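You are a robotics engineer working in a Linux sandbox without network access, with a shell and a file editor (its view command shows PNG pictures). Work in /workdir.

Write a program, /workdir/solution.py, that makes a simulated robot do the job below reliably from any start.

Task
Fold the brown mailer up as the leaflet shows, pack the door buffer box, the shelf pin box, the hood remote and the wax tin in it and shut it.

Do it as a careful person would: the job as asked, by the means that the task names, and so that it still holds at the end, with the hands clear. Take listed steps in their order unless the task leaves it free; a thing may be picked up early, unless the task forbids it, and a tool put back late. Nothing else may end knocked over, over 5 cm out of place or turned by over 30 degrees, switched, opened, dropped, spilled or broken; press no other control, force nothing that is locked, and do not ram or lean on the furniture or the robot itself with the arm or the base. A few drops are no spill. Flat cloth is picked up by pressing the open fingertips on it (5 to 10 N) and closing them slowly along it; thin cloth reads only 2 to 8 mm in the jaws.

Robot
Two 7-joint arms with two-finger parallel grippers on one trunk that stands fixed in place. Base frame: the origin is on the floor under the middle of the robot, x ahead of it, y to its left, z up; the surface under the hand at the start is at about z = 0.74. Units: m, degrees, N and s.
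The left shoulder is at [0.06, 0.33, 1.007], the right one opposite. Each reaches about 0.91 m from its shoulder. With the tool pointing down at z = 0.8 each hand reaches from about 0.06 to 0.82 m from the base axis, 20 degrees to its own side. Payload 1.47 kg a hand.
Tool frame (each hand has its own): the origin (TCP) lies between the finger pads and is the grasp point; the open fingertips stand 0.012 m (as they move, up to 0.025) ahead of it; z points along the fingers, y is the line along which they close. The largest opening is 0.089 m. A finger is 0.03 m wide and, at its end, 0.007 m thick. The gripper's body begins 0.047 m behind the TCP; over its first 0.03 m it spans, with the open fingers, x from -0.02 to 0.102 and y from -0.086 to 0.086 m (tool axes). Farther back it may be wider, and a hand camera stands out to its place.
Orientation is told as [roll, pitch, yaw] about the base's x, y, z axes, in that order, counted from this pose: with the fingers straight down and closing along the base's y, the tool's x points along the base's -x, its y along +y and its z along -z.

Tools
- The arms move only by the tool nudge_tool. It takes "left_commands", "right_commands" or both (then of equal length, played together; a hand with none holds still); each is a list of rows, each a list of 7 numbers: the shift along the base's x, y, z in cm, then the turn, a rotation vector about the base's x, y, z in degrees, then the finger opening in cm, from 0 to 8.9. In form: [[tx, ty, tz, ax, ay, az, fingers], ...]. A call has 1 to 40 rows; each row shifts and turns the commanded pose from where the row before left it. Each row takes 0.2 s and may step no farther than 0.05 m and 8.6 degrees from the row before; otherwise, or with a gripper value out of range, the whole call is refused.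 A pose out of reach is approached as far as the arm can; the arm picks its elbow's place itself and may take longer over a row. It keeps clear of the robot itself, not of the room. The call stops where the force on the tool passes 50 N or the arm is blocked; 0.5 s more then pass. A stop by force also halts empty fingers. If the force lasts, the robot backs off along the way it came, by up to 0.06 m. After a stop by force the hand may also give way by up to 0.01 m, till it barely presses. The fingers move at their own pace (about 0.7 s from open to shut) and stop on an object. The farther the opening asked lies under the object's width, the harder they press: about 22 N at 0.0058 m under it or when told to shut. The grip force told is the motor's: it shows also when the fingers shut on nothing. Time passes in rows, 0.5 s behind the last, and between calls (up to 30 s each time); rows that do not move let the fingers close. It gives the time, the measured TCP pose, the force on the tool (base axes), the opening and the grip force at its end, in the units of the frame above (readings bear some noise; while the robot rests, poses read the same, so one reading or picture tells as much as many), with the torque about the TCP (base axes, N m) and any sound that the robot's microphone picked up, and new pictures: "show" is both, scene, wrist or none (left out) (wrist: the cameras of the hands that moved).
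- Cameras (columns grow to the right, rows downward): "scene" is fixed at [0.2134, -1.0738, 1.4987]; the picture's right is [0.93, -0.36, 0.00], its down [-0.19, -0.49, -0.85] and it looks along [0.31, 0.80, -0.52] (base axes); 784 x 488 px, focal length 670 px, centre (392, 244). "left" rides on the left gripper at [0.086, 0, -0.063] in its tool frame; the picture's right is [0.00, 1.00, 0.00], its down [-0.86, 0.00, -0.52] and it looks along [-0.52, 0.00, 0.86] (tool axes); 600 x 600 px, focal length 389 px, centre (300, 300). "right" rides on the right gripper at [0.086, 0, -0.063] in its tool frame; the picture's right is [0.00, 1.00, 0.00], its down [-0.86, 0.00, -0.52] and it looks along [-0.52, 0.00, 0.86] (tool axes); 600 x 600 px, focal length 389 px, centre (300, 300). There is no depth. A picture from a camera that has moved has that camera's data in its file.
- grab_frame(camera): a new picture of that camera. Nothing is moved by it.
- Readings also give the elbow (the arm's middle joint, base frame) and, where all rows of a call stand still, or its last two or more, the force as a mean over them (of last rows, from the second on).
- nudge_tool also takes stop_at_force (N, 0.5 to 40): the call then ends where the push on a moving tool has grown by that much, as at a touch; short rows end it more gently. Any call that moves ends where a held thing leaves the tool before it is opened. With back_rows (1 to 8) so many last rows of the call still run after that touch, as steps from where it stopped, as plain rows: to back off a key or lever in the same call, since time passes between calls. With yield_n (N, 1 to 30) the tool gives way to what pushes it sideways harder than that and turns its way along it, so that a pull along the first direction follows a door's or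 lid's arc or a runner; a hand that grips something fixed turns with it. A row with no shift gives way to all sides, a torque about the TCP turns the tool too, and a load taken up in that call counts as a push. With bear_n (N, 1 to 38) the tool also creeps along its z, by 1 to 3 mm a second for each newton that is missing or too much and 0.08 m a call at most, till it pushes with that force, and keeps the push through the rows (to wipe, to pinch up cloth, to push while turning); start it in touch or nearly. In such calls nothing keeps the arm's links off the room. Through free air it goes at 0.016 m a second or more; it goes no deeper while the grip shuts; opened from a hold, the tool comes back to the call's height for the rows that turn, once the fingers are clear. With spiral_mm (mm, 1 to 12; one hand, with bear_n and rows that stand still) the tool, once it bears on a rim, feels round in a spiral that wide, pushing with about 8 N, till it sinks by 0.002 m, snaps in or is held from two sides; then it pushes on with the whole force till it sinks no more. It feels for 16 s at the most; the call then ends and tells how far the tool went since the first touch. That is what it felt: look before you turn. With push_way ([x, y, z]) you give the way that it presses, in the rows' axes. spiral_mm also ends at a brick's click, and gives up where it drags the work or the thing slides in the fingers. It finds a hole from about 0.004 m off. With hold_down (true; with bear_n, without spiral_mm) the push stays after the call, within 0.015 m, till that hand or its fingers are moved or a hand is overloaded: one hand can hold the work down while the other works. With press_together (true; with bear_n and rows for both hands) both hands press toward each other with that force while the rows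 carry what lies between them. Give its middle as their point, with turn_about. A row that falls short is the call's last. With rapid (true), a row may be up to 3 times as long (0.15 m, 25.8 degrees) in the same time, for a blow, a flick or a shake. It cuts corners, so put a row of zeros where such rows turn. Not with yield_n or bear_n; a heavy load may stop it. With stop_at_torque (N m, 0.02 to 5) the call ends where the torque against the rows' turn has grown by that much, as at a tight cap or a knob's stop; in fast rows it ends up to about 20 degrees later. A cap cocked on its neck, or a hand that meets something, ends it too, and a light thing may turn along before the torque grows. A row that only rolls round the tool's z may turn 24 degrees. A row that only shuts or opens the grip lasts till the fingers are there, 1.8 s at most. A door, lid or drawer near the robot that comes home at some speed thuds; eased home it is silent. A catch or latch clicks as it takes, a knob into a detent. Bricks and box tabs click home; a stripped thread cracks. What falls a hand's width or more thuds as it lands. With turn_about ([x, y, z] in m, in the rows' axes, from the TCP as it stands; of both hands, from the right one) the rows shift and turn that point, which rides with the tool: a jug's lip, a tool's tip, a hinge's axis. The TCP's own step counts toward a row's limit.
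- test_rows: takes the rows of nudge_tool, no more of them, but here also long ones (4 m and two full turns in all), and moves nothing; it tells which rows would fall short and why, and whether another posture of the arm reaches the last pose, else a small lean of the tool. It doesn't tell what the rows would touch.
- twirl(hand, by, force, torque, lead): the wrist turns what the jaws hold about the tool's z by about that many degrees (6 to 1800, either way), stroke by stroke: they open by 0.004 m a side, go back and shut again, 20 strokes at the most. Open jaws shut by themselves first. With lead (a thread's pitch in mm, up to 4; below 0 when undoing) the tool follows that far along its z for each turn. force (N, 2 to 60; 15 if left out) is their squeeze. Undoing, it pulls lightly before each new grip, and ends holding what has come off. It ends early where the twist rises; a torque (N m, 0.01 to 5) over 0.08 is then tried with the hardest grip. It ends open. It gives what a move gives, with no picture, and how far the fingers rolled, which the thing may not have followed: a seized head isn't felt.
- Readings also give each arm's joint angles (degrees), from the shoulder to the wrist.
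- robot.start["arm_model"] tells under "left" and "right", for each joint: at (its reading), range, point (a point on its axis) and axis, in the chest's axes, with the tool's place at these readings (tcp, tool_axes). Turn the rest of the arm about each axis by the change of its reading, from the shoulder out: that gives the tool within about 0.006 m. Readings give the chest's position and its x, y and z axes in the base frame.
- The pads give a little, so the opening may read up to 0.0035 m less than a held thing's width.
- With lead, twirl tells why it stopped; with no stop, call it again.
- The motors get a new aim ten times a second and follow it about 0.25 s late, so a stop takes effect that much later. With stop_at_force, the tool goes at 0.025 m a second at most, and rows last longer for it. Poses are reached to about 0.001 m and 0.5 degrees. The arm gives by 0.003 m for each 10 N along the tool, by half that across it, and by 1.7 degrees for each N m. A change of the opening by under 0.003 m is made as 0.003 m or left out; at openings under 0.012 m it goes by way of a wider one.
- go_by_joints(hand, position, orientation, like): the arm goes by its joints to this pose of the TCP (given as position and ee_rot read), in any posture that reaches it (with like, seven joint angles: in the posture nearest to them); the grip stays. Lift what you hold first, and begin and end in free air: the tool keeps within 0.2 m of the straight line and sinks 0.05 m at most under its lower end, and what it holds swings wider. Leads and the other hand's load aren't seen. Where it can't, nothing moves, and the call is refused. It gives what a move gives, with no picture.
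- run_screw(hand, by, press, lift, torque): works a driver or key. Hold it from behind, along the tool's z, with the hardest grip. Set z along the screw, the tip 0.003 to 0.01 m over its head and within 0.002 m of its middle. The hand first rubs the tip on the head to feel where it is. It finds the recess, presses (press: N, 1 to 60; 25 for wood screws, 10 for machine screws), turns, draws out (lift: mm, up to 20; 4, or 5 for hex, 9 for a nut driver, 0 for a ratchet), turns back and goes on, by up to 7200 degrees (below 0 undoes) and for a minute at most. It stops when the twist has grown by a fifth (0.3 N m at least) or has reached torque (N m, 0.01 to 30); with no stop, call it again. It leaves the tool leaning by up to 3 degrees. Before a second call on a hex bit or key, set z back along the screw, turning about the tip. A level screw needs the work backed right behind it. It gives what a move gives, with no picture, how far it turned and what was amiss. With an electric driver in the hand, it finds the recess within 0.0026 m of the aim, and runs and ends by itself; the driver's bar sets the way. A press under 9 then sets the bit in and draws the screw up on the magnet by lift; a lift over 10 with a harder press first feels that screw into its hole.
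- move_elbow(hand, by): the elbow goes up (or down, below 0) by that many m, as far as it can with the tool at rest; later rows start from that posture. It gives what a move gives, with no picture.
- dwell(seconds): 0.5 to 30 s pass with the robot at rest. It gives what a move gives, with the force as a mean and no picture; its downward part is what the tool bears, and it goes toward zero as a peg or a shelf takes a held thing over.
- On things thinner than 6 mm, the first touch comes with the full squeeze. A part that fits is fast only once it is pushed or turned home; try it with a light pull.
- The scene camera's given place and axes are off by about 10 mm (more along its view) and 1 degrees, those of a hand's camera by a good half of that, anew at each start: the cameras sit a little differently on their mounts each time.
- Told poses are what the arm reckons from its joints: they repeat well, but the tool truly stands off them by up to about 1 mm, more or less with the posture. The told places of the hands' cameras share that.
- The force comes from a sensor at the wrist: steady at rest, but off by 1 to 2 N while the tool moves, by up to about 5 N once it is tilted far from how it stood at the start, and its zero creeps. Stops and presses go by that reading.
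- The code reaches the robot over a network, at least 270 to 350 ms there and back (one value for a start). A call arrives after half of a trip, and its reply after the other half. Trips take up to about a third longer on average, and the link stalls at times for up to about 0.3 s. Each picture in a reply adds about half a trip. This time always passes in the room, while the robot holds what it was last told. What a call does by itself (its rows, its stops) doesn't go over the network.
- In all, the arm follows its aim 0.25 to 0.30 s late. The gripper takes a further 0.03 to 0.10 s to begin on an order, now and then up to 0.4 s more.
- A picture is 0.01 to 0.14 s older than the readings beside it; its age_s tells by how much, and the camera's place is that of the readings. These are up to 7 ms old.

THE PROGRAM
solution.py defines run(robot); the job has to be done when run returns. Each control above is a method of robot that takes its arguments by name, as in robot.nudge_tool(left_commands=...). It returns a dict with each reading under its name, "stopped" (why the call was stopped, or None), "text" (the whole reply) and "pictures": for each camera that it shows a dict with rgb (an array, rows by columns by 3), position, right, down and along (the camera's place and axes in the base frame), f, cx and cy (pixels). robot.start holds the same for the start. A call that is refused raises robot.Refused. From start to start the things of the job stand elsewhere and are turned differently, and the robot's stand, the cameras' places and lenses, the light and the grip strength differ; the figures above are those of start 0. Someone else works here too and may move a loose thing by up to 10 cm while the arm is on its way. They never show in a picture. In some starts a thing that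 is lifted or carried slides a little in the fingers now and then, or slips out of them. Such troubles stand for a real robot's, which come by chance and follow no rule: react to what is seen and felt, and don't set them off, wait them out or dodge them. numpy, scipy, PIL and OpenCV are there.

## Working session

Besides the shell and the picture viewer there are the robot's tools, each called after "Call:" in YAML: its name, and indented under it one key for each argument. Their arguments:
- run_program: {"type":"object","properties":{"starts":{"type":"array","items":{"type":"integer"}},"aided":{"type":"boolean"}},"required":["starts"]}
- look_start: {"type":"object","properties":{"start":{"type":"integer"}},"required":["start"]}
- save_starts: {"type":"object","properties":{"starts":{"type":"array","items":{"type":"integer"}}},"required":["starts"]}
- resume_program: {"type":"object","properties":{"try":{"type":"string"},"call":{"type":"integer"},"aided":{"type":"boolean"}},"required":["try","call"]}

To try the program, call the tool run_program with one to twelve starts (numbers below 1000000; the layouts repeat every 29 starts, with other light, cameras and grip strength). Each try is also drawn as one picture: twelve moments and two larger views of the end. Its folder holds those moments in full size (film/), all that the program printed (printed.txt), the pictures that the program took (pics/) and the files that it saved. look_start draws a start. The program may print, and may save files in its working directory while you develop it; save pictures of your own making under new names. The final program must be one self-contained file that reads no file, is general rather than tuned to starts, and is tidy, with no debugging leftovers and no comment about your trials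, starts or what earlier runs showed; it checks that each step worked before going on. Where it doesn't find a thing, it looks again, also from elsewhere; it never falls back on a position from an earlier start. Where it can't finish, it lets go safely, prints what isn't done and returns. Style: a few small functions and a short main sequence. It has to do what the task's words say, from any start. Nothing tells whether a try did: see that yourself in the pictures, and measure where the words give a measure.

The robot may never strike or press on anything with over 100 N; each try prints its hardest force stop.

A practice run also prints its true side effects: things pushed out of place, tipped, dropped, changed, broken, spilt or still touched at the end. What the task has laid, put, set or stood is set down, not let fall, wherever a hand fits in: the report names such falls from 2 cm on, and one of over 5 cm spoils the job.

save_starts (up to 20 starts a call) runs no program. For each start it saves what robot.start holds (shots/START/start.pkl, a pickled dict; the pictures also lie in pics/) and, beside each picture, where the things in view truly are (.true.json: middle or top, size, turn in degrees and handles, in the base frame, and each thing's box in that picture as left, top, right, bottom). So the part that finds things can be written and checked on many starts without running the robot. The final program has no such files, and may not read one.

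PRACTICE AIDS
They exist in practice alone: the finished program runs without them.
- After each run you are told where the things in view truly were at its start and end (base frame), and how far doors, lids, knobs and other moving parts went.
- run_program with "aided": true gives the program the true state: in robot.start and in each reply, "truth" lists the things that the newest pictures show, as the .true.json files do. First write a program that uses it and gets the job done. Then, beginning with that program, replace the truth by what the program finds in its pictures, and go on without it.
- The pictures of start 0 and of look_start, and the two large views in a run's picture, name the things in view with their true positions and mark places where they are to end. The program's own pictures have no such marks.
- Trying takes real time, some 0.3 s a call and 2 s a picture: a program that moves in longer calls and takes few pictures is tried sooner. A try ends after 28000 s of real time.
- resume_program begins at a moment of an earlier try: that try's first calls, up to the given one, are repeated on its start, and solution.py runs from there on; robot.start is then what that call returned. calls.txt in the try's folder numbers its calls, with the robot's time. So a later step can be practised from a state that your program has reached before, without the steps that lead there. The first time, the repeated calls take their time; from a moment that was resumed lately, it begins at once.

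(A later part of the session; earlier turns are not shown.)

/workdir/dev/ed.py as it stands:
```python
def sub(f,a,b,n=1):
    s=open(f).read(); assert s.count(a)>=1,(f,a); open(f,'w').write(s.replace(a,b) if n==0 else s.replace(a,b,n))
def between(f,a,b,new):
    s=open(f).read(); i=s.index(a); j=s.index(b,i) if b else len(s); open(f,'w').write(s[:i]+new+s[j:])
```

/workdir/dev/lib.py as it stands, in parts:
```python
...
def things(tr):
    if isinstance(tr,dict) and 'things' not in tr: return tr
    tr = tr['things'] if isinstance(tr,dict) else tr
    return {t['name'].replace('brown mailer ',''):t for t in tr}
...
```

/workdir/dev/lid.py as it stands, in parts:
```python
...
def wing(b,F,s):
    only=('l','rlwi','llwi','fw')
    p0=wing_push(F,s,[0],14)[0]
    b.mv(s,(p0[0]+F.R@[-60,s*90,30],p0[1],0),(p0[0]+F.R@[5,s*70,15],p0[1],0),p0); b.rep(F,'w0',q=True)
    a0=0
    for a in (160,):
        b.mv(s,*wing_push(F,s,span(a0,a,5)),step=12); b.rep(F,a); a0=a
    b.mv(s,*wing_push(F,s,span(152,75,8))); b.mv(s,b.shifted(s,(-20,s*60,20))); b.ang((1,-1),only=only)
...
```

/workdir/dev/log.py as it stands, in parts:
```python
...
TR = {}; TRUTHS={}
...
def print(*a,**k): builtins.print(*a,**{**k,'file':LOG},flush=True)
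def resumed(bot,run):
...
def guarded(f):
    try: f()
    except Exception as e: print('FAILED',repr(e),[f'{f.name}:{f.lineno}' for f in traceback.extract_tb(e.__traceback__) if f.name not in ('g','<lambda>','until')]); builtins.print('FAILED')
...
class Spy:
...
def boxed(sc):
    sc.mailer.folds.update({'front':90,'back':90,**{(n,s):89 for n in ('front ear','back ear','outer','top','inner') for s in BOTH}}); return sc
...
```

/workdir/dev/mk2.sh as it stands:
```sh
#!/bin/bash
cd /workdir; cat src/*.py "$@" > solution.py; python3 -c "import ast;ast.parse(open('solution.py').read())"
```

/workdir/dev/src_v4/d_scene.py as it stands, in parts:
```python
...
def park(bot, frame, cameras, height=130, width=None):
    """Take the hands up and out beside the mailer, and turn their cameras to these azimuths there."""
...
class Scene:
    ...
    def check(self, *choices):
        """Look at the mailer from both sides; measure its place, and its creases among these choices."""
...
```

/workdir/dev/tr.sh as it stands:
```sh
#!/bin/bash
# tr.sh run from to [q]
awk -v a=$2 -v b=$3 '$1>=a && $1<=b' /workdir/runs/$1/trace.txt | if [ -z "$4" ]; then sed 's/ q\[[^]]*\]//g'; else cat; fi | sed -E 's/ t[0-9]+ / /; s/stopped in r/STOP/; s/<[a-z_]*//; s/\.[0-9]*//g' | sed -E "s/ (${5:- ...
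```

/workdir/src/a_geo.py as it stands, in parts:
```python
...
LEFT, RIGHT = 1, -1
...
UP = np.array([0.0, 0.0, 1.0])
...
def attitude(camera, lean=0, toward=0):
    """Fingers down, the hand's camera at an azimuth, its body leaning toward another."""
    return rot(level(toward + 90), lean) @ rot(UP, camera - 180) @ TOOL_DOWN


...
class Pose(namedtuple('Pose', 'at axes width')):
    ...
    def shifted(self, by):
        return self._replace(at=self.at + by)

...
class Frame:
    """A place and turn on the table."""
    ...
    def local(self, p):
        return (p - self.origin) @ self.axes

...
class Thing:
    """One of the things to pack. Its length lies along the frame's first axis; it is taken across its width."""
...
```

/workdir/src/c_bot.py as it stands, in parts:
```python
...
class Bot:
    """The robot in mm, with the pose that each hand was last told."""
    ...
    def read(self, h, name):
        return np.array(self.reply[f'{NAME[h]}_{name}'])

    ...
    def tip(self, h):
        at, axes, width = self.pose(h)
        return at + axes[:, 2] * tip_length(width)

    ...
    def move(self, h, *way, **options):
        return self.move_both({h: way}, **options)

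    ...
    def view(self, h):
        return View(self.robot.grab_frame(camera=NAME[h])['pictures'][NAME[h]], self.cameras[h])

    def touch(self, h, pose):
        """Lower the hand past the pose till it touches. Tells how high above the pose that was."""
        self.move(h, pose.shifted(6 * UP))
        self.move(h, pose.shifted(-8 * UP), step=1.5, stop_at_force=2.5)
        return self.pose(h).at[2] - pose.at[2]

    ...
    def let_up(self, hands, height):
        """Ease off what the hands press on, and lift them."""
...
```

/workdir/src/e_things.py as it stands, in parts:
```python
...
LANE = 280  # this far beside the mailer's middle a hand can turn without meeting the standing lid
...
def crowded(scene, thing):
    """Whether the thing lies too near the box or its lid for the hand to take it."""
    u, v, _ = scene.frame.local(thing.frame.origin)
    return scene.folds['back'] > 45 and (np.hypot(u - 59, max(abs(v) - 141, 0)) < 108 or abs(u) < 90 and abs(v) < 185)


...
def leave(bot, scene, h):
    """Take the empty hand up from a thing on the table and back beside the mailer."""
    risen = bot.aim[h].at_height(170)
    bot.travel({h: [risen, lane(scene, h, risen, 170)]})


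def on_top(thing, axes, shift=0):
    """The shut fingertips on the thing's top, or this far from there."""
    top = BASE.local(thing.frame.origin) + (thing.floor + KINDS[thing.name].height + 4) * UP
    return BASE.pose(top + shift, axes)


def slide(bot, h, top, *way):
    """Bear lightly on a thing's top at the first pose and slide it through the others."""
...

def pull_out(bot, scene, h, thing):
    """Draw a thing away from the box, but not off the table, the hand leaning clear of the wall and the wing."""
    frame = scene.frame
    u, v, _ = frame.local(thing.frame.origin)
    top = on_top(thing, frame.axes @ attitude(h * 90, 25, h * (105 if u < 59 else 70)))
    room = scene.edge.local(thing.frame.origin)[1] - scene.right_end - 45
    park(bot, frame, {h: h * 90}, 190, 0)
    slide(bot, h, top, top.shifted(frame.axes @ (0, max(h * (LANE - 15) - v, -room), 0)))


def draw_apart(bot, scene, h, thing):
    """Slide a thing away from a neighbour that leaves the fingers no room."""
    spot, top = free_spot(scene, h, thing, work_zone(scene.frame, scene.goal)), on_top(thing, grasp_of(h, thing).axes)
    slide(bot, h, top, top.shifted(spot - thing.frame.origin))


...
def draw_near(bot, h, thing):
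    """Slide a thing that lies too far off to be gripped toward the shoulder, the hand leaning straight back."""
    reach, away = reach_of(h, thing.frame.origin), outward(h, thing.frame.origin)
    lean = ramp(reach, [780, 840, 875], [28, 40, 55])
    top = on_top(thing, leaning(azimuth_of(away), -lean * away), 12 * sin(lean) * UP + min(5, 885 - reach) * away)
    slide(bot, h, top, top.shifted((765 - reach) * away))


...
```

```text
truly, at the start (base frame, m): brown mailer middle [0.53, 0.056, 0.741], turned -77.0 degrees; door buffer box middle [0.623, -0.245, 0.748], turned -118.0 degrees; brown mailer inside top [0.533, 0.057, 0.743], turned -77.0 degrees; shelf pin box middle [0.587, 0.337, 0.749], turned -146.0 degrees; hood remote middle [0.802, -0.159, 0.748], turned -133.0 degrees; wax tin middle [0.763, 0.301, 0.749], turned -136.0 degrees; brown mailer right front ear middle [0.47, -0.082, 0.741], turned to -0.0 degrees (shut 90.0, open 0.0); brown mailer right outer wall middle [0.559, -0.07, 0.741], turned to -0.0 degrees (shut 90.0, open 0.0); brown mailer right wall top middle [0.567, -0.104, 0.741], turned to 0.0 degrees (shut 90.0, open 0.0); brown mailer right inner wall middle [0.575, -0.137, 0.741], turned to 0.0 degrees (shut 90.0, open 0.0); brown mailer front wall middle [0.442, 0.036, 0.741], turned to 0.0 degrees (shut 90.0, open 0.0); brown mailer right back ear middle [0.644, -0.041, 0.741], turned to 0.0 degrees (shut 90.0, open 0.0); brown mailer left front ear middle [0.415, 0.154, 0.741], turned to -0.0 degrees (shut 90.0, open 0.0); brown mailer left wall top middle [0.492, 0.217, 0.741], turned to 0.0 degrees (shut 90.0, open 0.0); brown mailer left inner wall middle [0.484, 0.25, 0.741], turned to 0.0 degrees (shut 90.0, open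 0.0); brown mailer left outer wall middle [0.5, 0.183, 0.741], turned to -0.0 degrees (shut 90.0, open 0.0)
truly, at the end (base frame, m): brown mailer left wall top middle [0.488, 0.142, 0.805], turned to 87.6 degrees (shut 90.0, open 0.0); brown mailer right wall top middle [0.484, -0.048, 0.804], turned to 93.8 degrees (shut 90.0, open 0.0); brown mailer left outer wall middle [0.488, 0.145, 0.773], turned to 89.6 degrees (shut 90.0, open 0.0); brown mailer left lid wing middle [0.489, 0.134, 0.779], turned to 89.1 degrees (shut 90.0, open 0.0); brown mailer right outer wall middle [0.484, -0.052, 0.773], turned to 89.6 degrees (shut 90.0, open 0.0); brown mailer right lid wing middle [0.485, -0.041, 0.779], turned to 89.0 degrees (shut 90.0, open 0.0); brown mailer left inner wall middle [0.488, 0.138, 0.774], turned to 91.7 degrees (shut 90.0, open 0.0); brown mailer right inner wall middle [0.484, -0.045, 0.773], turned to 85.5 degrees (shut 90.0, open 0.0); brown mailer lid middle [0.487, 0.047, 0.802], turned to 91.5 degrees (shut 90.0, open 0.0); brown mailer back wall middle [0.545, 0.046, 0.773], turned to 90.8 degrees (shut 90.0, open 0.0); brown mailer front wall middle [0.427, 0.048, 0.773], turned to 89.5 degrees (shut 90.0, open 0.0); brown mailer tuck flap middle [0.43, 0.048, 0.772], turned to 88.1 degrees (shut 90.0, open 0.0)
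truly, parts that move: brown mailer right front ear turns from 90 (shut) to 0 (open) degrees: -0 at the start, -2.9 to 136.5 on the way, 89.5 at the end; brown mailer right outer wall turns from 90 (shut) to 0 (open) degrees: -0 at the start, -0.2 to 91.3 on the way, 89.6 at the end; brown mailer right wall top turns from 90 (shut) to 0 (open) degrees: 0 at the start, -0.1 to 98.9 on the way, 93.8 at the end; brown mailer right inner wall turns from 90 (shut) to 0 (open) degrees: 0 at the start, 0 to 109.3 on the way, 85.5 at the end; brown mailer front wall turns from 90 (shut) to 0 (open) degrees: 0 at the start, 0 to 136.4 on the way, 89.5 at the end; brown mailer right back ear turns from 90 (shut) to 0 (open) degrees: 0 at the start, -1.1 to 135 on the way, 89.5 at the end; brown mailer left front ear turns from 90 (shut) to 0 (open) degrees: -0 at the start, -2.9 to 133.7 on the way, 89.5 at the end; brown mailer left wall top turns from 90 (shut) to 0 (open) degrees: 0 at the start, -0.7 to 98.2 on the way, 87.6 at the end
DONE

start 782: the program ran to its end; ended at 1171 s after 466 calls; force stops 0; side effects: none; picture: runs/122_start782/film.png
truly, at the start (base frame, m): brown mailer middle [0.518, -0.038, 0.741], turned -103.0 degrees; door buffer box middle [0.471, -0.33, 0.748], turned 119.0 degrees; brown mailer inside top [0.522, -0.038, 0.743], turned -103.0 degrees; shelf pin box middle [0.569, 0.278, 0.749], turned -135.0 degrees; hood remote middle [0.811, -0.327, 0.748], turned 10.0 degrees; wax tin middle [0.449, 0.2, 0.749], turned 142.0 degrees; brown mailer right inner wall middle [0.474, -0.232, 0.741], turned to 0.0 degrees (shut 90.0, open 0.0); brown mailer right wall top middle [0.481, -0.198, 0.741], turned to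 0.0 degrees (shut 90.0, open 0.0); brown mailer right front ear middle [0.404, -0.136, 0.741], turned to -0.0 degrees (shut 90.0, open 0.0); brown mailer right outer wall middle [0.489, -0.164, 0.741], turned to -0.0 degrees (shut 90.0, open 0.0); brown mailer left front ear middle [0.459, 0.101, 0.741], turned to -0.0 degrees (shut 90.0, open 0.0); brown mailer left outer wall middle [0.548, 0.089, 0.741], turned to -0.0 degrees (shut 90.0, open 0.0); brown mailer left wall top middle [0.556, 0.123, 0.741], turned to 0.0 degrees (shut 90.0, open 0.0); brown mailer left inner wall middle [0.563, 0.156, 0.741], turned to 0.0 degrees (shut 90.0, open 0.0); brown mailer right back ear middle [0.578, -0.176, 0.741], turned to 0.0 degrees (shut 90.0, open 0.0); brown mailer front wall middle [0.431, -0.017, 0.741], turned to 0.0 degrees (shut 90.0, open 0.0)
truly, at the end (base frame, m): brown mailer middle [0.489, -0.04, 0.741], turned -92.0 degrees; door buffer box middle [0.478, -0.261, 0.748], turned -2.0 degrees; brown mailer inside top [0.493, -0.041, 0.743], turned -92.0 degrees; shelf pin box middle [0.592, 0.278, 0.749], turned -136.0 degrees; hood remote middle [0.49, 0.02, 0.751], turned -92.0 degrees; wax tin middle [0.449, 0.334, 0.749], turned 142.0 degrees; brown mailer right lid wing middle [0.544, -0.153, 0.863], turned to 1.2 degrees (shut 90.0, open 0.0); brown mailer left lid wing middle [0.552, 0.068, 0.863], turned to 0.0 degrees (shut 90.0, open 0.0); brown mailer tuck flap middle [0.548, -0.042, 0.947], turned to -0.0 degrees (shut 90.0, open 0.0); brown mailer left wall top middle [0.493, 0.055, 0.804], turned to 93.5 degrees (shut 90.0, open 0.0); brown mailer right wall top middle [0.486, -0.136, 0.804], turned to 92.9 degrees (shut 90.0, open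 0.0); brown mailer lid middle [0.548, -0.042, 0.862], turned to 1.2 degrees (shut 90.0, open 0.0); brown mailer left outer wall middle [0.493, 0.058, 0.773], turned to 89.6 degrees (shut 90.0, open 0.0); brown mailer right outer wall middle [0.486, -0.139, 0.773], turned to 89.6 degrees (shut 90.0, open 0.0); brown mailer left inner wall middle [0.492, 0.051, 0.773], turned to 85.9 degrees (shut 90.0, open 0.0); brown mailer right back ear middle [0.519, -0.137, 0.772], turned to 89.5 degrees (shut 90.0, open 0.0)
truly, parts that move: brown mailer right inner wall turns from 90 (shut) to 0 (open) degrees: 0 at the start, 0 to 109.5 on the way, 86.4 at the end; brown mailer right wall top turns from 90 (shut) to 0 (open) degrees: 0 at the start, -0.1 to 98.1 on the way, 92.9 at the end; brown mailer right front ear turns from 90 (shut) to 0 (open) degrees: -0 at the start, -2.1 to 132.8 on the way, 89.5 at the end; brown mailer right outer wall turns from 90 (shut) to 0 (open) degrees: -0 at the start, -0.1 to 90.4 on the way, 89.6 at the end; brown mailer left front ear turns from 90 (shut) to 0 (open) degrees: -0 at the start, -2.1 to 138.2 on the way, 89.5 at the end; brown mailer left outer wall turns from 90 (shut) to 0 (open) degrees: -0 at the start, -0 to 90.4 on the way, 89.6 at the end; brown mailer left wall top turns from 90 (shut) to 0 (open) degrees: 0 at the start, -0.1 to 99.2 on the way, 93.5 at the end; brown mailer left inner wall turns from 90 (shut) to 0 (open) degrees: 0 at the start, 0 to 107.7 on the way, 85.9 at the end
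FAILED

start 784: the program ran to its end; ended at 1279 s after 493 calls; force stops 0; side effects: none; picture: runs/122_start784/film.png
truly, at the start (base frame, m): brown mailer middle [0.539, -0.02, 0.741], turned -69.0 degrees; door buffer box middle [0.476, -0.307, 0.748], turned -161.0 degrees; brown mailer inside top [0.543, -0.019, 0.743], turned -69.0 degrees; shelf pin box middle [0.802, 0.246, 0.749], turned -167.0 degrees; hood remote middle [0.716, -0.285, 0.748], turned -38.0 degrees; wax tin middle [0.691, 0.316, 0.749], turned -127.0 degrees; brown mailer right front ear middle [0.5, -0.166, 0.741], turned to -0.0 degrees (shut 90.0, open 0.0); brown mailer front wall middle [0.455, -0.053, 0.741], turned to 0.0 degrees (shut 90.0, open 0.0); brown mailer right outer wall middle [0.587, -0.141, 0.741], turned to -0.0 degrees (shut 90.0, open 0.0); brown mailer right wall top middle [0.599, -0.174, 0.741], turned to 0.0 degrees (shut 90.0, open 0.0); brown mailer right inner wall middle [0.612, -0.206, 0.741], turned to 0.0 degrees (shut 90.0, open 0.0); yellow t-shirt middle [0.644, 0.851, 0.742], its own corners (two of the hem, then the upper outer ends) [[0.453, 0.683, 0.742], [0.427, 0.983, 0.743], [0.725, 1.089, 0.743], [0.765, 0.63, 0.743]], the middle of its top edge [0.824, 0.866, 0.742], 100% lying open; brown mailer left front ear middle [0.412, 0.06, 0.741], turned to -0.0 degrees (shut 90.0, open 0.0); brown mailer right back ear middle [0.667, -0.101, 0.741], turned to 0.0 degrees (shut 90.0, open 0.0); brown mailer back wall middle [0.624, 0.013, 0.741], turned to -0.0 degrees (shut 90.0, open 0.0); brown mailer left outer wall middle [0.492, 0.101, 0.741], turned to -0.0 degrees (shut 90.0, open 0.0)
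truly, at the end (base frame, m): brown mailer right wall top middle [0.49, -0.116, 0.804], turned to 92.9 degrees (shut 90.0, open 0.0); brown mailer left wall top middle [0.486, 0.074, 0.804], turned to 92.1 degrees (shut 90.0, open 0.0); brown mailer right outer wall middle [0.49, -0.12, 0.773], turned to 89.6 degrees (shut 90.0, open 0.0); brown mailer right lid wing middle [0.491, -0.108, 0.779], turned to 89.0 degrees (shut 90.0, open 0.0); brown mailer left outer wall middle [0.486, 0.077, 0.773], turned to 89.6 degrees (shut 90.0, open 0.0); brown mailer left lid wing middle [0.487, 0.066, 0.779], turned to 89.0 degrees (shut 90.0, open 0.0); brown mailer right inner wall middle [0.49, -0.112, 0.773], turned to 86.4 degrees (shut 90.0, open 0.0); brown mailer left inner wall middle [0.486, 0.07, 0.773], turned to 87.2 degrees (shut 90.0, open 0.0); brown mailer lid middle [0.489, -0.021, 0.802], turned to 91.5 degrees (shut 90.0, open 0.0); brown mailer back wall middle [0.547, -0.02, 0.773], turned to 90.8 degrees (shut 90.0, open 0.0); brown mailer front wall middle [0.429, -0.022, 0.773], turned to 89.5 degrees (shut 90.0, open 0.0); brown mailer tuck flap middle [0.432, -0.022, 0.772], turned to 88.1 degrees (shut 90.0, open 0.0)
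truly, parts that move: brown mailer right front ear turns from 90 (shut) to 0 (open) degrees: -0 at the start, -2 to 135.8 on the way, 89.5 at the end; brown mailer front wall turns from 90 (shut) to 0 (open) degrees: 0 at the start, 0 to 135.7 on the way, 89.5 at the end; brown mailer right outer wall turns from 90 (shut) to 0 (open) degrees: -0 at the start, -0.2 to 90.4 on the way, 89.6 at the end; brown mailer right wall top turns from 90 (shut) to 0 (open) degrees: 0 at the start, -0.8 to 98.2 on the way, 92.9 at the end; brown mailer right inner wall turns from 90 (shut) to 0 (open) degrees: 0 at the start, 0 to 109.3 on the way, 86.4 at the end; brown mailer left front ear turns from 90 (shut) to 0 (open) degrees: -0 at the start, -2 to 136.1 on the way, 89.5 at the end; brown mailer right back ear turns from 90 (shut) to 0 (open) degrees: 0 at the start, -1 to 132.1 on the way, 89.5 at the end; brown mailer back wall turns from 90 (shut) to 0 (open) degrees: -0 at the start, -0 to 90.8 on the way, 90.8 at the end
DONE

start 794: the program ran to its end; ended at 1230 s after 480 calls; force stops 0; side effects: none; picture: runs/122_start794/film.png
truly, at the start (base frame, m): brown mailer middle [0.558, -0.044, 0.741], turned -106.0 degrees; door buffer box middle [0.725, -0.304, 0.748], turned 145.0 degrees; brown mailer inside top [0.562, -0.045, 0.743], turned -106.0 degrees; shelf pin box middle [0.835, 0.205, 0.749], turned -15.0 degrees; hood remote middle [0.597, -0.361, 0.748], turned -70.0 degrees; wax tin middle [0.473, 0.245, 0.749], turned -75.0 degrees; brown mailer left front ear middle [0.506, 0.097, 0.741], turned to -0.0 degrees (shut 90.0, open 0.0); brown mailer left wall top middle [0.604, 0.115, 0.741], turned to 0.0 degrees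 (shut 90.0, open 0.0); brown mailer left outer wall middle [0.594, 0.081, 0.741], turned to -0.0 degrees (shut 90.0, open 0.0); brown mailer front wall middle [0.471, -0.019, 0.741], turned to 0.0 degrees (shut 90.0, open 0.0); brown mailer left inner wall middle [0.613, 0.148, 0.741], turned to 0.0 degrees (shut 90.0, open 0.0); brown mailer left back ear middle [0.677, 0.048, 0.741], turned to 0.0 degrees (shut 90.0, open 0.0); brown mailer right front ear middle [0.439, -0.136, 0.741], turned to -0.0 degrees (shut 90.0, open 0.0); brown mailer back wall middle [0.645, -0.069, 0.741], turned to -0.0 degrees (shut 90.0, open 0.0)
truly, at the end (base frame, m): brown mailer left wall top middle [0.49, 0.046, 0.805], turned to 90.0 degrees (shut 90.0, open 0.0); brown mailer right wall top middle [0.488, -0.144, 0.804], turned to 93.0 degrees (shut 90.0, open 0.0); brown mailer right outer wall middle [0.488, -0.147, 0.773], turned to 89.6 degrees (shut 90.0, open 0.0); brown mailer left outer wall middle [0.49, 0.05, 0.773], turned to 89.6 degrees (shut 90.0, open 0.0); brown mailer right lid wing middle [0.489, -0.136, 0.779], turned to 89.0 degrees (shut 90.0, open 0.0); brown mailer left lid wing middle [0.491, 0.038, 0.779], turned to 89.1 degrees (shut 90.0, open 0.0); brown mailer left inner wall middle [0.49, 0.042, 0.774], turned to 89.3 degrees (shut 90.0, open 0.0); brown mailer right inner wall middle [0.488, -0.14, 0.773], turned to 86.4 degrees (shut 90.0, open 0.0); brown mailer lid middle [0.49, -0.049, 0.802], turned to 91.5 degrees (shut 90.0, open 0.0); brown mailer back wall middle [0.548, -0.05, 0.773], turned to 90.8 degrees (shut 90.0, open 0.0); brown mailer front wall middle [0.43, -0.048, 0.773], turned to 89.5 degrees (shut 90.0, open 0.0);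 brown mailer tuck flap middle [0.433, -0.048, 0.772], turned to 88.1 degrees (shut 90.0, open 0.0)
truly, parts that move: brown mailer left front ear turns from 90 (shut) to 0 (open) degrees: -0 at the start, -1.3 to 136.4 on the way, 89.5 at the end; brown mailer left wall top turns from 90 (shut) to 0 (open) degrees: 0 at the start, -0.1 to 98.3 on the way, 90 at the end; brown mailer left outer wall turns from 90 (shut) to 0 (open) degrees: -0 at the start, -0 to 90.4 on the way, 89.6 at the end; brown mailer front wall turns from 90 (shut) to 0 (open) degrees: 0 at the start, 0 to 135.1 on the way, 89.5 at the end; brown mailer left inner wall turns from 90 (shut) to 0 (open) degrees: 0 at the start, 0 to 108.5 on the way, 89.3 at the end; brown mailer left back ear turns from 90 (shut) to 0 (open) degrees: 0 at the start, -2.4 to 133.8 on the way, 89.5 at the end; brown mailer right front ear turns from 90 (shut) to 0 (open) degrees: -0 at the start, -1.3 to 139.1 on the way, 89.5 at the end; brown mailer back wall turns from 90 (shut) to 0 (open) degrees: -0 at the start, -0 to 90.8 on the way, 90.8 at the end
DONE

start 797: the program ran to its end; ended at 1329 s after 507 calls; force stops 0; side effects: none; picture: runs/122_start797/film.png
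truly, at the start (base frame, m): brown mailer middle [0.575, 0.01, 0.741], turned -73.0 degrees; door buffer box middle [0.695, -0.349, 0.748], turned 75.0 degrees; brown mailer inside top [0.578, 0.011, 0.743], turned -73.0 degrees; shelf pin box middle [0.582, 0.305, 0.749], turned -54.0 degrees; hood remote middle [0.804, -0.167, 0.748], turned 81.0 degrees; wax tin middle [0.742, 0.252, 0.749], turned 157.0 degrees; brown mailer left inner wall middle [0.516, 0.2, 0.741], turned to 0.0 degrees (shut 90.0, open 0.0); brown mailer left wall top middle [0.526, 0.167, 0.741], turned to 0.0 degrees (shut 90.0, open 0.0); brown mailer left front ear middle [0.454, 0.099, 0.741], turned to -0.0 degrees (shut 90.0, open 0.0); brown mailer left outer wall middle [0.536, 0.134, 0.741], turned to -0.0 degrees (shut 90.0, open 0.0); brown mailer left back ear middle [0.624, 0.152, 0.741], turned to 0.0 degrees (shut 90.0, open 0.0); brown mailer right front ear middle [0.525, -0.132, 0.741], turned to -0.0 degrees (shut 90.0, open 0.0); brown mailer front wall middle [0.488, -0.017, 0.741], turned to 0.0 degrees (shut 90.0, open 0.0); brown mailer right wall top middle [0.623, -0.148, 0.741], turned to 0.0 degrees (shut 90.0, open 0.0); brown mailer right outer wall middle [0.613, -0.115, 0.741], turned to -0.0 degrees (shut 90.0, open 0.0); brown mailer right inner wall middle [0.633, -0.181, 0.741], turned to 0.0 degrees (shut 90.0, open 0.0)
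truly, at the end (base frame, m): brown mailer right wall top middle [0.515, -0.095, 0.804], turned to 93.8 degrees (shut 90.0, open 0.0); brown mailer left wall top middle [0.514, 0.095, 0.804], turned to 92.9 degrees (shut 90.0, open 0.0); brown mailer right outer wall middle [0.515, -0.099, 0.773], turned to 89.6 degrees (shut 90.0, open 0.0); brown mailer right lid wing middle [0.516, -0.088, 0.779], turned to 89.0 degrees (shut 90.0, open 0.0); brown mailer left outer wall middle [0.514, 0.098, 0.773], turned to 89.6 degrees (shut 90.0, open 0.0); brown mailer left lid wing middle [0.514, 0.087, 0.779], turned to 89.0 degrees (shut 90.0, open 0.0); brown mailer right inner wall middle [0.515, -0.092, 0.773], turned to 85.5 degrees (shut 90.0, open 0.0); brown mailer left inner wall middle [0.514, 0.091, 0.773], turned to 86.5 degrees (shut 90.0, open 0.0); brown mailer lid middle [0.515, 0.0, 0.802], turned to 91.2 degrees (shut 90.0, open 0.0); brown mailer back wall middle [0.573, 0.0, 0.773], turned to 91.1 degrees (shut 90.0, open 0.0); brown mailer front wall middle [0.455, -0.001, 0.773], turned to 89.3 degrees (shut 90.0, open 0.0); brown mailer tuck flap middle [0.458, -0.001, 0.772], turned to 88.4 degrees (shut 90.0, open 0.0)
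truly, parts that move: brown mailer left inner wall turns from 90 (shut) to 0 (open) degrees: 0 at the start, 0 to 107.9 on the way, 86.5 at the end; brown mailer left wall top turns from 90 (shut) to 0 (open) degrees: 0 at the start, -0.8 to 99 on the way, 92.9 at the end; brown mailer left front ear turns from 90 (shut) to 0 (open) degrees: -0 at the start, -1.9 to 136 on the way, 89.5 at the end; brown mailer left outer wall turns from 90 (shut) to 0 (open) degrees: -0 at the start, -0 to 90.4 on the way, 89.6 at the end; brown mailer left back ear turns from 90 (shut) to 0 (open) degrees: 0 at the start, -2.3 to 133.5 on the way, 89.5 at the end; brown mailer right front ear turns from 90 (shut) to 0 (open) degrees: -0 at the start, -1.9 to 137.2 on the way, 89.5 at the end; brown mailer front wall turns from 90 (shut) to 0 (open) degrees: 0 at the start, 0 to 135.7 on the way, 89.3 at the end; brown mailer right wall top turns from 90 (shut) to 0 (open) degrees: 0 at the start, -0.7 to 98.4 on the way, 93.8 at the end
DONE

start 798: the program ran to its end; ended at 1256 s after 480 calls; force stops 0; side effects: none; picture: runs/122_start798/film.png
truly, at the start (base frame, m): brown mailer middle [0.544, 0.028, 0.741], turned -92.0 degrees; door buffer box middle [0.768, -0.259, 0.748], turned 37.0 degrees; brown mailer inside top [0.548, 0.028, 0.743], turned -92.0 degrees; shelf pin box middle [0.66, 0.297, 0.749], turned -99.0 degrees; hood remote middle [0.787, -0.135, 0.748], turned 121.0 degrees; wax tin middle [0.789, 0.283, 0.749], turned -147.0 degrees; brown mailer right front ear middle [0.45, -0.09, 0.741], turned to -0.0 degrees (shut 90.0, open 0.0); brown mailer right inner wall middle [0.537, -0.171, 0.741], turned to 0.0 degrees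 (shut 90.0, open 0.0); brown mailer right wall top middle [0.538, -0.137, 0.741], turned to 0.0 degrees (shut 90.0, open 0.0); brown mailer right outer wall middle [0.539, -0.102, 0.741], turned to -0.0 degrees (shut 90.0, open 0.0); brown mailer left front ear middle [0.459, 0.152, 0.741], turned to -0.0 degrees (shut 90.0, open 0.0); brown mailer left inner wall middle [0.551, 0.227, 0.741], turned to 0.0 degrees (shut 90.0, open 0.0); brown mailer left wall top middle [0.55, 0.193, 0.741], turned to 0.0 degrees (shut 90.0, open 0.0); brown mailer left outer wall middle [0.549, 0.158, 0.741], turned to -0.0 degrees (shut 90.0, open 0.0); brown mailer front wall middle [0.454, 0.031, 0.741], turned to 0.0 degrees (shut 90.0, open 0.0); brown mailer right back ear middle [0.629, -0.096, 0.741], turned to 0.0 degrees (shut 90.0, open 0.0)
truly, at the end (base frame, m): brown mailer right wall top middle [0.488, -0.07, 0.804], turned to 93.6 degrees (shut 90.0, open 0.0); brown mailer left wall top middle [0.484, 0.121, 0.805], turned to 87.9 degrees (shut 90.0, open 0.0); brown mailer right outer wall middle [0.488, -0.073, 0.773], turned to 89.6 degrees (shut 90.0, open 0.0); brown mailer right lid wing middle [0.489, -0.062, 0.779], turned to 89.0 degrees (shut 90.0, open 0.0); brown mailer left outer wall middle [0.484, 0.124, 0.773], turned to 89.6 degrees (shut 90.0, open 0.0); brown mailer left lid wing middle [0.485, 0.113, 0.779], turned to 89.1 degrees (shut 90.0, open 0.0); brown mailer right inner wall middle [0.488, -0.066, 0.773], turned to 85.8 degrees (shut 90.0, open 0.0); brown mailer left inner wall middle [0.484, 0.117, 0.774], turned to 91.5 degrees (shut 90.0, open 0.0); brown mailer lid middle [0.487, 0.026, 0.802], turned to 91.4 degrees (shut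 90.0, open 0.0); brown mailer back wall middle [0.544, 0.027, 0.773], turned to 90.9 degrees (shut 90.0, open 0.0); brown mailer front wall middle [0.427, 0.024, 0.773], turned to 89.4 degrees (shut 90.0, open 0.0); brown mailer tuck flap middle [0.43, 0.024, 0.772], turned to 88.1 degrees (shut 90.0, open 0.0)
truly, parts that move: brown mailer right front ear turns from 90 (shut) to 0 (open) degrees: -0 at the start, -1.3 to 136.2 on the way, 89.5 at the end; brown mailer right inner wall turns from 90 (shut) to 0 (open) degrees: 0 at the start, 0 to 110.5 on the way, 85.8 at the end; brown mailer right wall top turns from 90 (shut) to 0 (open) degrees: 0 at the start, -0.7 to 98.3 on the way, 93.6 at the end; brown mailer right outer wall turns from 90 (shut) to 0 (open) degrees: -0 at the start, -0 to 90.6 on the way, 89.6 at the end; brown mailer left front ear turns from 90 (shut) to 0 (open) degrees: -0 at the start, -1.3 to 138.5 on the way, 89.5 at the end; brown mailer left inner wall turns from 90 (shut) to 0 (open) degrees: 0 at the start, 0 to 109.2 on the way, 91.5 at the end; brown mailer left wall top turns from 90 (shut) to 0 (open) degrees: 0 at the start, -0.1 to 98.2 on the way, 87.9 at the end; brown mailer left outer wall turns from 90 (shut) to 0 (open) degrees: -0 at the start, -0.1 to 90.4 on the way, 89.6 at the end
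DONE

start 799: the program ran to its end; ended at 1196 s after 451 calls; force stops 0; side effects: none; picture: runs/122_start799/film.png
truly, at the start (base frame, m): brown mailer middle [0.562, 0.023, 0.741], turned -72.0 degrees; door buffer box middle [0.764, -0.176, 0.748], turned 61.0 degrees; brown mailer inside top [0.566, 0.025, 0.743], turned -72.0 degrees; shelf pin box middle [0.61, 0.279, 0.749], turned -60.0 degrees; hood remote middle [0.669, -0.3, 0.748], turned 103.0 degrees; wax tin middle [0.808, 0.278, 0.749], turned -30.0 degrees; brown mailer left inner wall middle [0.501, 0.213, 0.741], turned to 0.0 degrees (shut 90.0, open 0.0); brown mailer left wall top middle [0.511, 0.18, 0.741], turned to 0.0 degrees (shut 90.0, open 0.0); brown mailer left front ear middle [0.44, 0.112, 0.741], turned to -0.0 degrees (shut 90.0, open 0.0); brown mailer left outer wall middle [0.522, 0.147, 0.741], turned to -0.0 degrees (shut 90.0, open 0.0); brown mailer left back ear middle [0.61, 0.166, 0.741], turned to 0.0 degrees (shut 90.0, open 0.0); brown mailer front wall middle [0.476, -0.004, 0.741], turned to 0.0 degrees (shut 90.0, open 0.0); brown mailer back wall middle [0.648, 0.051, 0.741], turned to -0.0 degrees (shut 90.0, open 0.0); brown mailer left lid wing middle [0.699, 0.184, 0.741], turned to 0.0 degrees (shut 90.0, open 0.0)
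truly, at the end (base frame, m): brown mailer right wall top middle [0.515, -0.1, 0.804], turned to 93.7 degrees (shut 90.0, open 0.0); brown mailer left wall top middle [0.514, 0.091, 0.804], turned to 91.8 degrees (shut 90.0, open 0.0); brown mailer right outer wall middle [0.515, -0.103, 0.773], turned to 89.6 degrees (shut 90.0, open 0.0); brown mailer right lid wing middle [0.516, -0.092, 0.779], turned to 89.0 degrees (shut 90.0, open 0.0); brown mailer left outer wall middle [0.514, 0.094, 0.773], turned to 89.6 degrees (shut 90.0, open 0.0); brown mailer left lid wing middle [0.515, 0.083, 0.779], turned to 89.5 degrees (shut 90.0, open 0.0); brown mailer right inner wall middle [0.515, -0.096, 0.773], turned to 85.6 degrees (shut 90.0, open 0.0); brown mailer left inner wall middle [0.514, 0.087, 0.773], turned to 87.6 degrees (shut 90.0, open 0.0); brown mailer lid middle [0.515, -0.004, 0.802], turned to 91.4 degrees (shut 90.0, open 0.0); brown mailer back wall middle [0.573, -0.004, 0.773], turned to 90.7 degrees (shut 90.0, open 0.0); brown mailer tuck flap middle [0.458, -0.005, 0.772], turned to 88.1 degrees (shut 90.0, open 0.0); brown mailer front wall middle [0.455, -0.005, 0.773], turned to 89.5 degrees (shut 90.0, open 0.0)
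truly, parts that move: brown mailer left inner wall turns from 90 (shut) to 0 (open) degrees: 0 at the start, 0 to 108.9 on the way, 87.6 at the end; brown mailer left wall top turns from 90 (shut) to 0 (open) degrees: 0 at the start, -0.7 to 98.9 on the way, 91.8 at the end; brown mailer left front ear turns from 90 (shut) to 0 (open) degrees: -0 at the start, -1.3 to 137.3 on the way, 89.5 at the end; brown mailer left outer wall turns from 90 (shut) to 0 (open) degrees: -0 at the start, -0.1 to 90.4 on the way, 89.6 at the end; brown mailer left back ear turns from 90 (shut) to 0 (open) degrees: 0 at the start, -2.3 to 134 on the way, 89.5 at the end; brown mailer front wall turns from 90 (shut) to 0 (open) degrees: 0 at the start, 0 to 135 on the way, 89.5 at the end; brown mailer back wall turns from 90 (shut) to 0 (open) degrees: -0 at the start, -0 to 90.7 on the way, 90.7 at the end; brown mailer left lid wing turns from 90 (shut) to 0 (open) degrees: 0 at the start, 0 to 166.3 on the way, 89.5 at the end
DONE

start 801: the program ran to its end; ended at 1367 s after 521 calls; force stops 0; side effects: none; picture: runs/122_start801/film.png
truly, at the start (base frame, m): brown mailer middle [0.571, -0.023, 0.741], turned -108.0 degrees; door buffer box middle [0.865, -0.226, 0.748], turned -99.0 degrees; brown mailer inside top [0.575, -0.024, 0.743], turned -108.0 degrees; shelf pin box middle [0.531, 0.276, 0.749], turned 168.0 degrees; hood remote middle [0.458, -0.359, 0.748], turned -60.0 degrees; wax tin middle [0.804, 0.167, 0.749], turned -153.0 degrees; brown mailer left front ear middle [0.525, 0.12, 0.741], turned to -0.0 degrees (shut 90.0, open 0.0); brown mailer right inner wall middle [0.508, -0.212, 0.741], turned to 0.0 degrees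 (shut 90.0, open 0.0); brown mailer right wall top middle [0.519, -0.18, 0.741], turned to 0.0 degrees (shut 90.0, open 0.0); brown mailer left inner wall middle [0.634, 0.166, 0.741], turned to 0.0 degrees (shut 90.0, open 0.0); brown mailer left wall top middle [0.623, 0.133, 0.741], turned to 0.0 degrees (shut 90.0, open 0.0); brown mailer right outer wall middle [0.53, -0.146, 0.741], turned to -0.0 degrees (shut 90.0, open 0.0); brown mailer left outer wall middle [0.612, 0.1, 0.741], turned to -0.0 degrees (shut 90.0, open 0.0); brown mailer right back ear middle [0.617, -0.166, 0.741], turned to 0.0 degrees (shut 90.0, open 0.0); brown mailer front wall middle [0.485, 0.005, 0.741], turned to 0.0 degrees (shut 90.0, open 0.0); brown mailer right front ear middle [0.448, -0.11, 0.741], turned to -0.0 degrees (shut 90.0, open 0.0)
truly, at the end (base frame, m): brown mailer right wall top middle [0.483, -0.118, 0.804], turned to 93.0 degrees (shut 90.0, open 0.0); brown mailer left wall top middle [0.48, 0.072, 0.804], turned to 92.9 degrees (shut 90.0, open 0.0); brown mailer right outer wall middle [0.483, -0.122, 0.773], turned to 89.6 degrees (shut 90.0, open 0.0); brown mailer right lid wing middle [0.483, -0.111, 0.779], turned to 89.0 degrees (shut 90.0, open 0.0); brown mailer left outer wall middle [0.48, 0.075, 0.773], turned to 89.6 degrees (shut 90.0, open 0.0); brown mailer left lid wing middle [0.481, 0.064, 0.779], turned to 89.0 degrees (shut 90.0, open 0.0); brown mailer right inner wall middle [0.483, -0.115, 0.773], turned to 86.3 degrees (shut 90.0, open 0.0); brown mailer left inner wall middle [0.48, 0.068, 0.773], turned to 86.5 degrees (shut 90.0, open 0.0); brown mailer lid middle [0.482, -0.023, 0.802], turned to 91.2 degrees (shut 90.0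, open 0.0); brown mailer back wall middle [0.54, -0.022, 0.773], turned to 91.1 degrees (shut 90.0, open 0.0); brown mailer front wall middle [0.422, -0.024, 0.773], turned to 89.3 degrees (shut 90.0, open 0.0); brown mailer tuck flap middle [0.425, -0.024, 0.772], turned to 88.4 degrees (shut 90.0, open 0.0)
truly, parts that move: brown mailer left front ear turns from 90 (shut) to 0 (open) degrees: -0 at the start, -1.6 to 136 on the way, 89.5 at the end; brown mailer right inner wall turns from 90 (shut) to 0 (open) degrees: 0 at the start, 0 to 109.5 on the way, 86.3 at the end; brown mailer right wall top turns from 90 (shut) to 0 (open) degrees: 0 at the start, -0.1 to 99 on the way, 93 at the end; brown mailer left inner wall turns from 90 (shut) to 0 (open) degrees: 0 at the start, 0 to 107.3 on the way, 86.5 at the end; brown mailer left wall top turns from 90 (shut) to 0 (open) degrees: 0 at the start, -0.4 to 99 on the way, 92.9 at the end; brown mailer right outer wall turns from 90 (shut) to 0 (open) degrees: -0 at the start, -0.1 to 90.4 on the way, 89.6 at the end; brown mailer left outer wall turns from 90 (shut) to 0 (open) degrees: -0 at the start, -0.2 to 90.4 on the way, 89.6 at the end; brown mailer right back ear turns from 90 (shut) to 0 (open) degrees: 0 at the start, -1 to 133.3 on the way, 89.5 at the end
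DONE

start 802: the program ran to its end; ended at 1299 s after 497 calls; force stops 0; side effects: none; picture: runs/122_start802/film.png
truly, at the start (base frame, m): brown mailer middle [0.516, 0.009, 0.741], turned -106.0 degrees; door buffer box middle [0.564, -0.283, 0.748], turned -31.0 degrees; brown mailer inside top [0.52, 0.008, 0.743], turned -106.0 degrees; shelf pin box middle [0.519, 0.371, 0.749], turned -179.0 degrees; hood remote middle [0.833, -0.191, 0.748], turned -49.0 degrees; wax tin middle [0.588, 0.299, 0.749], turned 160.0 degrees; brown mailer right wall top middle [0.472, -0.149, 0.741], turned to 0.0 degrees (shut 90.0, open 0.0); brown mailer right outer wall middle [0.481, -0.116, 0.741], turned to -0.0 degrees (shut 90.0, open 0.0); brown mailer right inner wall middle [0.463, -0.182, 0.741], turned to 0.0 degrees (shut 90.0, open 0.0); brown mailer right front ear middle [0.398, -0.083, 0.741], turned to -0.0 degrees (shut 90.0, open 0.0); brown mailer left front ear middle [0.463, 0.15, 0.741], turned to -0.0 degrees (shut 90.0, open 0.0); brown mailer right back ear middle [0.57, -0.131, 0.741], turned to 0.0 degrees (shut 90.0, open 0.0); brown mailer left inner wall middle [0.57, 0.201, 0.741], turned to 0.0 degrees (shut 90.0, open 0.0); brown mailer left wall top middle [0.561, 0.168, 0.741], turned to 0.0 degrees (shut 90.0, open 0.0); brown mailer front wall middle [0.43, 0.034, 0.741], turned to 0.0 degrees (shut 90.0, open 0.0); brown mailer left outer wall middle [0.551, 0.135, 0.741], turned to -0.0 degrees (shut 90.0, open 0.0)
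truly, at the end (base frame, m): brown mailer left wall top middle [0.496, 0.104, 0.805], turned to 87.8 degrees (shut 90.0, open 0.0); brown mailer right wall top middle [0.484, -0.086, 0.804], turned to 92.9 degrees (shut 90.0, open 0.0); brown mailer left outer wall middle [0.496, 0.107, 0.773], turned to 89.6 degrees (shut 90.0, open 0.0); brown mailer left lid wing middle [0.496, 0.096, 0.779], turned to 89.1 degrees (shut 90.0, open 0.0); brown mailer right outer wall middle [0.484, -0.09, 0.773], turned to 89.6 degrees (shut 90.0, open 0.0); brown mailer right lid wing middle [0.485, -0.079, 0.779], turned to 89.0 degrees (shut 90.0, open 0.0); brown mailer left inner wall middle [0.496, 0.1, 0.774], turned to 91.6 degrees (shut 90.0, open 0.0); brown mailer right inner wall middle [0.484, -0.082, 0.773], turned to 86.4 degrees (shut 90.0, open 0.0); brown mailer lid middle [0.491, 0.009, 0.802], turned to 91.4 degrees (shut 90.0, open 0.0); brown mailer back wall middle [0.548, 0.005, 0.773], turned to 90.9 degrees (shut 90.0, open 0.0); brown mailer front wall middle [0.431, 0.012, 0.773], turned to 89.4 degrees (shut 90.0, open 0.0); brown mailer tuck flap middle [0.434, 0.012, 0.772], turned to 88.2 degrees (shut 90.0, open 0.0)
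truly, parts that move: brown mailer right wall top turns from 90 (shut) to 0 (open) degrees: 0 at the start, -0.8 to 98.8 on the way, 92.9 at the end; brown mailer right outer wall turns from 90 (shut) to 0 (open) degrees: -0 at the start, -0.1 to 90.4 on the way, 89.6 at the end; brown mailer right inner wall turns from 90 (shut) to 0 (open) degrees: 0 at the start, 0 to 109 on the way, 86.4 at the end; brown mailer right front ear turns from 90 (shut) to 0 (open) degrees: -0 at the start, -1.6 to 134.8 on the way, 89.5 at the end; brown mailer left front ear turns from 90 (shut) to 0 (open) degrees: -0 at the start, -1.6 to 137.1 on the way, 89.5 at the end; brown mailer right back ear turns from 90 (shut) to 0 (open) degrees: 0 at the start, -1.1 to 132.9 on the way, 89.5 at the end; brown mailer left inner wall turns from 90 (shut) to 0 (open) degrees: 0 at the start, 0 to 107.9 on the way, 91.6 at the end; brown mailer left wall top turns from 90 (shut) to 0 (open) degrees: 0 at the start, -0.7 to 98.2 on the way, 87.8 at the end
DONE
```

```bash
cd /workdir; awk '/carry_in door/{p=1} p' runs/122_start782/log.txt | cut -c1-170 | sed 's/ f=.*//' | head -70; for d in runs/122_*; do echo $d $(grep -c "SHORT" $d/log.txt) $(grep -c "^  >" $d/log.txt); done
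```

```text
== 345 carry_in door buffer box t=831
  >355 heard: thud
  >355 stopped in row 8 (right hand): the held thing left the tool; the commanded pose is now the measured one
#364 F(489.8,-41.7,-2.0) 0.98 err[ 0.8 -1.7  0. ]
  look_in 364 h[-2. 60.] y0 e[-0.1 -1.7  0. ] []
  thing off door buffer box F(545.8,98.3,176.0) [ 72.8 320.3  -2. ] 1
#370 F(489.8,-41.7,-2.1) 0.97 err[ 0.8 -1.7 -0. ]
  in box door buffer box 0 [  -9.3 -181.7] (array([ -10.3, -180.8,    8. ]), -2.0, 0)
== 370 carry_in door buffer box t=913
== 370 pull_out -1 t=913
#386 F(489.9,-41.6,-2.0) 0.97 err[ 0.9 -1.6  0. ]
== 386 pull_out -1 t=956
#402 F(489.9,-41.7,-2.0) 0.98 err[ 0.9 -1.7  0.1]
== 402 pull_out -1 t=998
#418 F(489.8,-41.6,-2.0) 0.98 err[ 0.8 -1.6  0.1]
== 418 pull_out -1 t=1042
#434 F(489.8,-41.6,-1.9) 0.98 err[ 0.8 -1.6  0.1]
== 434 pull_out -1 t=1085
#450 F(489.7,-41.6,-1.9) 0.98 err[ 0.7 -1.6  0.1]
== 450 pull_out -1 t=1127
#466 F(489.8,-41.6,-2.0) 0.98 err[ 0.8 -1.6  0. ]
FAILED Failed('the door buffer box could not be taken') ['guarded:1846', 'f:1964', 'do_job:1942', 'pack:1670', 'carry_in:1618', 'pick:1017']
runs/122_start762 0 2
runs/122_start772 2 3
runs/122_start779 2 3
runs/122_start780 0 2
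runs/122_start782 0 4
runs/122_start784 2 2
runs/122_start794 0 3
runs/122_start797 2 2
runs/122_start798 2 2
runs/122_start799 2 2
runs/122_start801 0 3
runs/122_start802 2 2
```

```bash
cd /workdir; dev/tr.sh 122_start782 350 382 | cut -c1-130 | sed 's/ T\[.*//'; dev/tr.sh 122_start782 386 398 | cut -c1-130 | sed 's/ T\[.*//'; grep -h "^  >" runs/122_start*/log.txt | cut -c1-110 | sed 's/>[0-9]*//' | sort | uniq -c | sort -rn | head -20; ls runs/122_start782/film
```

```text
350 travel |R [104 -285 35] F[-0 -0 -0] w68
351 close_on |R [104 -285 7] F[-0 -0 -0] w68
352 grip |R [104 -285 3] F[-0 0 -0] w43
353 set_in |R [103 -285 34] F[-0 0 -0] w43
354 travel |R [-10 -280 35] F[-0 -0 -0] w43
355 set_in STOP |R [-13 -111 81] F[-0 -0 -0] w36
356 grip |R [-13 -111 82] F[-0 -0 -0] w49
357 carry_in |R [-28 -112 212] F[-0 -0 -0] w49
358 travel |R [22 0 258] F[-0 -0 -0] w89
360 travel |L [2 253 327] F[0 0 0] w88 |R [22 -255 322] F[-0 -0 -0] w89
361 travel |L [2 254 327] F[0 0 0] w88 |R [22 -255 327] F[-0 0 -0] w89
362 jump |R [22 -256 327] F[-0 -0 -0] w89
365 travel |L [64 157 305] F[-0 0 0] w88 |R [72 -68 305] F[-0 -0 0] w89
368 travel |L [2 253 327] F[0 0 0] w88 |R [22 -254 327] F[-0 0 -0] w89
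371 travel |R [-15 -253 165] F[-0 -0 -0] w0
372 slide |R [-16 -206 120] F[-0 -0 -0] w0
373 slide |R [-9 -180 28] F[-0 -0 -0] w0
374 touch |R [-10 -181 26] F[-0 -0 -1] w0
375 touch STOP |R [-10 -181 23] F[-0 -0 -1] w0
376 slide |R [-8 -262 6] F[-1 2 3] w0
377 let_up |R [-8 -264 6] F[-0 -0 -1] w0
378 let_up |R [-8 -262 51] F[-0 -0 -0] w0
379 slide |R [-16 -291 114] F[-0 -0 -1] w0
380 travel |R [-16 -291 148] F[-0 -0 -1] w0
381 travel |L [64 158 304] F[0 0 0] w88 |R [73 -69 304] F[-0 -0 -0] w88
387 travel |R [-14 -255 165] F[-1 -0 -0] w0
388 slide |R [-14 -215 119] F[-0 -0 -0] w0
389 slide |R [-8 -190 28] F[-0 -0 -1] w0
390 touch |R [-7 -190 26] F[-0 -0 -0] w0
391 touch STOP |R [-8 -190 23] F[-0 -1 -0] w0
392 slide |R [-7 -264 6] F[-0 0 1] w0
393 let_up |R [-7 -264 6] F[-0 -0 -0] w0
394 let_up |R [-7 -264 51] F[-0 -0 -1] w0
395 slide |R [-16 -293 114] F[-0 -0 -1] w0
396 travel |R [-15 -293 148] F[-0 -0 -0] w0
397 travel |L [64 157 304] F[-0 0 0] w88 |R [72 -69 304] F[-0 -0 -0] w88
     24    heard: click, click
      2    every row is in reach
      1    stopped in row 8 (right hand): the held thing left the tool; the commanded pose is now the measured one
      1    stopped in row 24 (left hand): the held thing left the tool; the commanded pose is now the measured one
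      1    stopped in row 15 (left hand): the held thing left the tool; the commanded pose is now the measured one
      1    heard: thud
00_0s.png
01_67s.png
02_105s.png
03_135s.png
04_192s.png
05_271s.png
06_384s.png
07_537s.png
08_737s.png
09_878s.png
10_1027s.png
11_1171s.png
```

```bash
cd /workdir; python3 - <<'E'
exec(open('dev/ed.py').read())
between('src/e_things.py','def pull_out(','def draw_apart(','''def pull_out(bot, scene, h, thing):
    """Draw a thing away from the box, but not off the table, the hand leaning clear of the wall and the wing.
    The fingertips' low corner goes as far toward the box as the wall allows, or the thing would tip."""
    frame = scene.frame
    u, v, _ = frame.local(thing.frame.origin)
    inward = frame.axes @ (0, -h * np.clip(h * v - 118, 0, 18), 0)
    top = on_top(thing, frame.axes @ attitude(h * 90, 25, h * (105 if u < 59 else 70)), inward)
    room = scene.edge.local(thing.frame.origin)[1] - scene.right_end - 45
    park(bot, frame, {h: h * 90}, 190, 0)
    slide(bot, h, top, top.shifted(frame.axes @ (0, max(h * (LANE - 15) - v, -room), 0)))


''')
sub('src/e_things.py','min(5, 885 - reach)','min(12, 885 - reach)')
E
grep -n "def pull_out" -A14 src/e_things.py | tail -5
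cat > dev/x.py <<'E'
def run(robot):
    bot=Bot(Spy(robot)); sc=boxed(resumed(bot,'122_start782')); name='door buffer box'; h=RIGHT; F=sc.frame
    def say(t,look=True):
        if look:
            bot.view(h); bot.view(-h); robot_=bot.robot.grab_frame(camera='scene')
        x=TR[name]; c=np.array(x['centre'])*1000; builtins.print(t,bot.robot.n,F.local(c),x['yaw'],x['tilt'],'tip',F.local(bot.tip(h)))
        sc.things[name]=Thing(name,Frame(c[0],c[1],x['yaw']))
    def f():
        say('start'); th=sc.things[name]
        top=on_top(th,F.axes@attitude(h*90,25,h*105)); park(bot,F,{h:h*90},190,0)
        bot.move(h,top.shifted(45*UP)); bot.touch(h,top); bot.move(h,*4*[bot.aim[h]],bear_n=4,push_way=[0,0,-1]); say('bear')
        for i in range(4):
            bot.move(h,bot.aim[h].shifted(F.axes@(0,-5,0)),bear_n=4,push_way=[0,0,-1]); say('step')
        bot.let_up([h],60); say('up')
        pull_out(bot,sc,h,sc.things[name]); leave(bot,sc,h); sc.check(); say('pulled')
        # push it back against the wall and pull again
        for rounds in range(2):
            th=sc.things[name]; v=F.local(th.frame.origin)[1]
            top=on_top(th,F.axes@attitude(h*90,25,h*105)); park(bot,F,{h:h*90},190,0)
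            slide(bot,h,top,top.shifted(F.axes@(0,-119-v,0))); leave(bot,sc,h); sc.check(); say('staged')
            for i in range(5):
                if crowded(sc,sc.things[name]): pull_out(bot,sc,h,sc.things[name]); leave(bot,sc,h); sc.check(); say('pulled')
            break
    guarded(f)
E
dev/mk2.sh dev/log.py dev/x.py
```

```text
106-
107-
108-def draw_apart(bot, scene, h, thing):
109-    """Slide a thing away from a neighbour that leaves the fingers no room."""
110-    spot, top = free_spot(scene, h, thing, work_zone(scene.frame, scene.goal)), on_top(thing, grasp_of(h, thing).axes)
```

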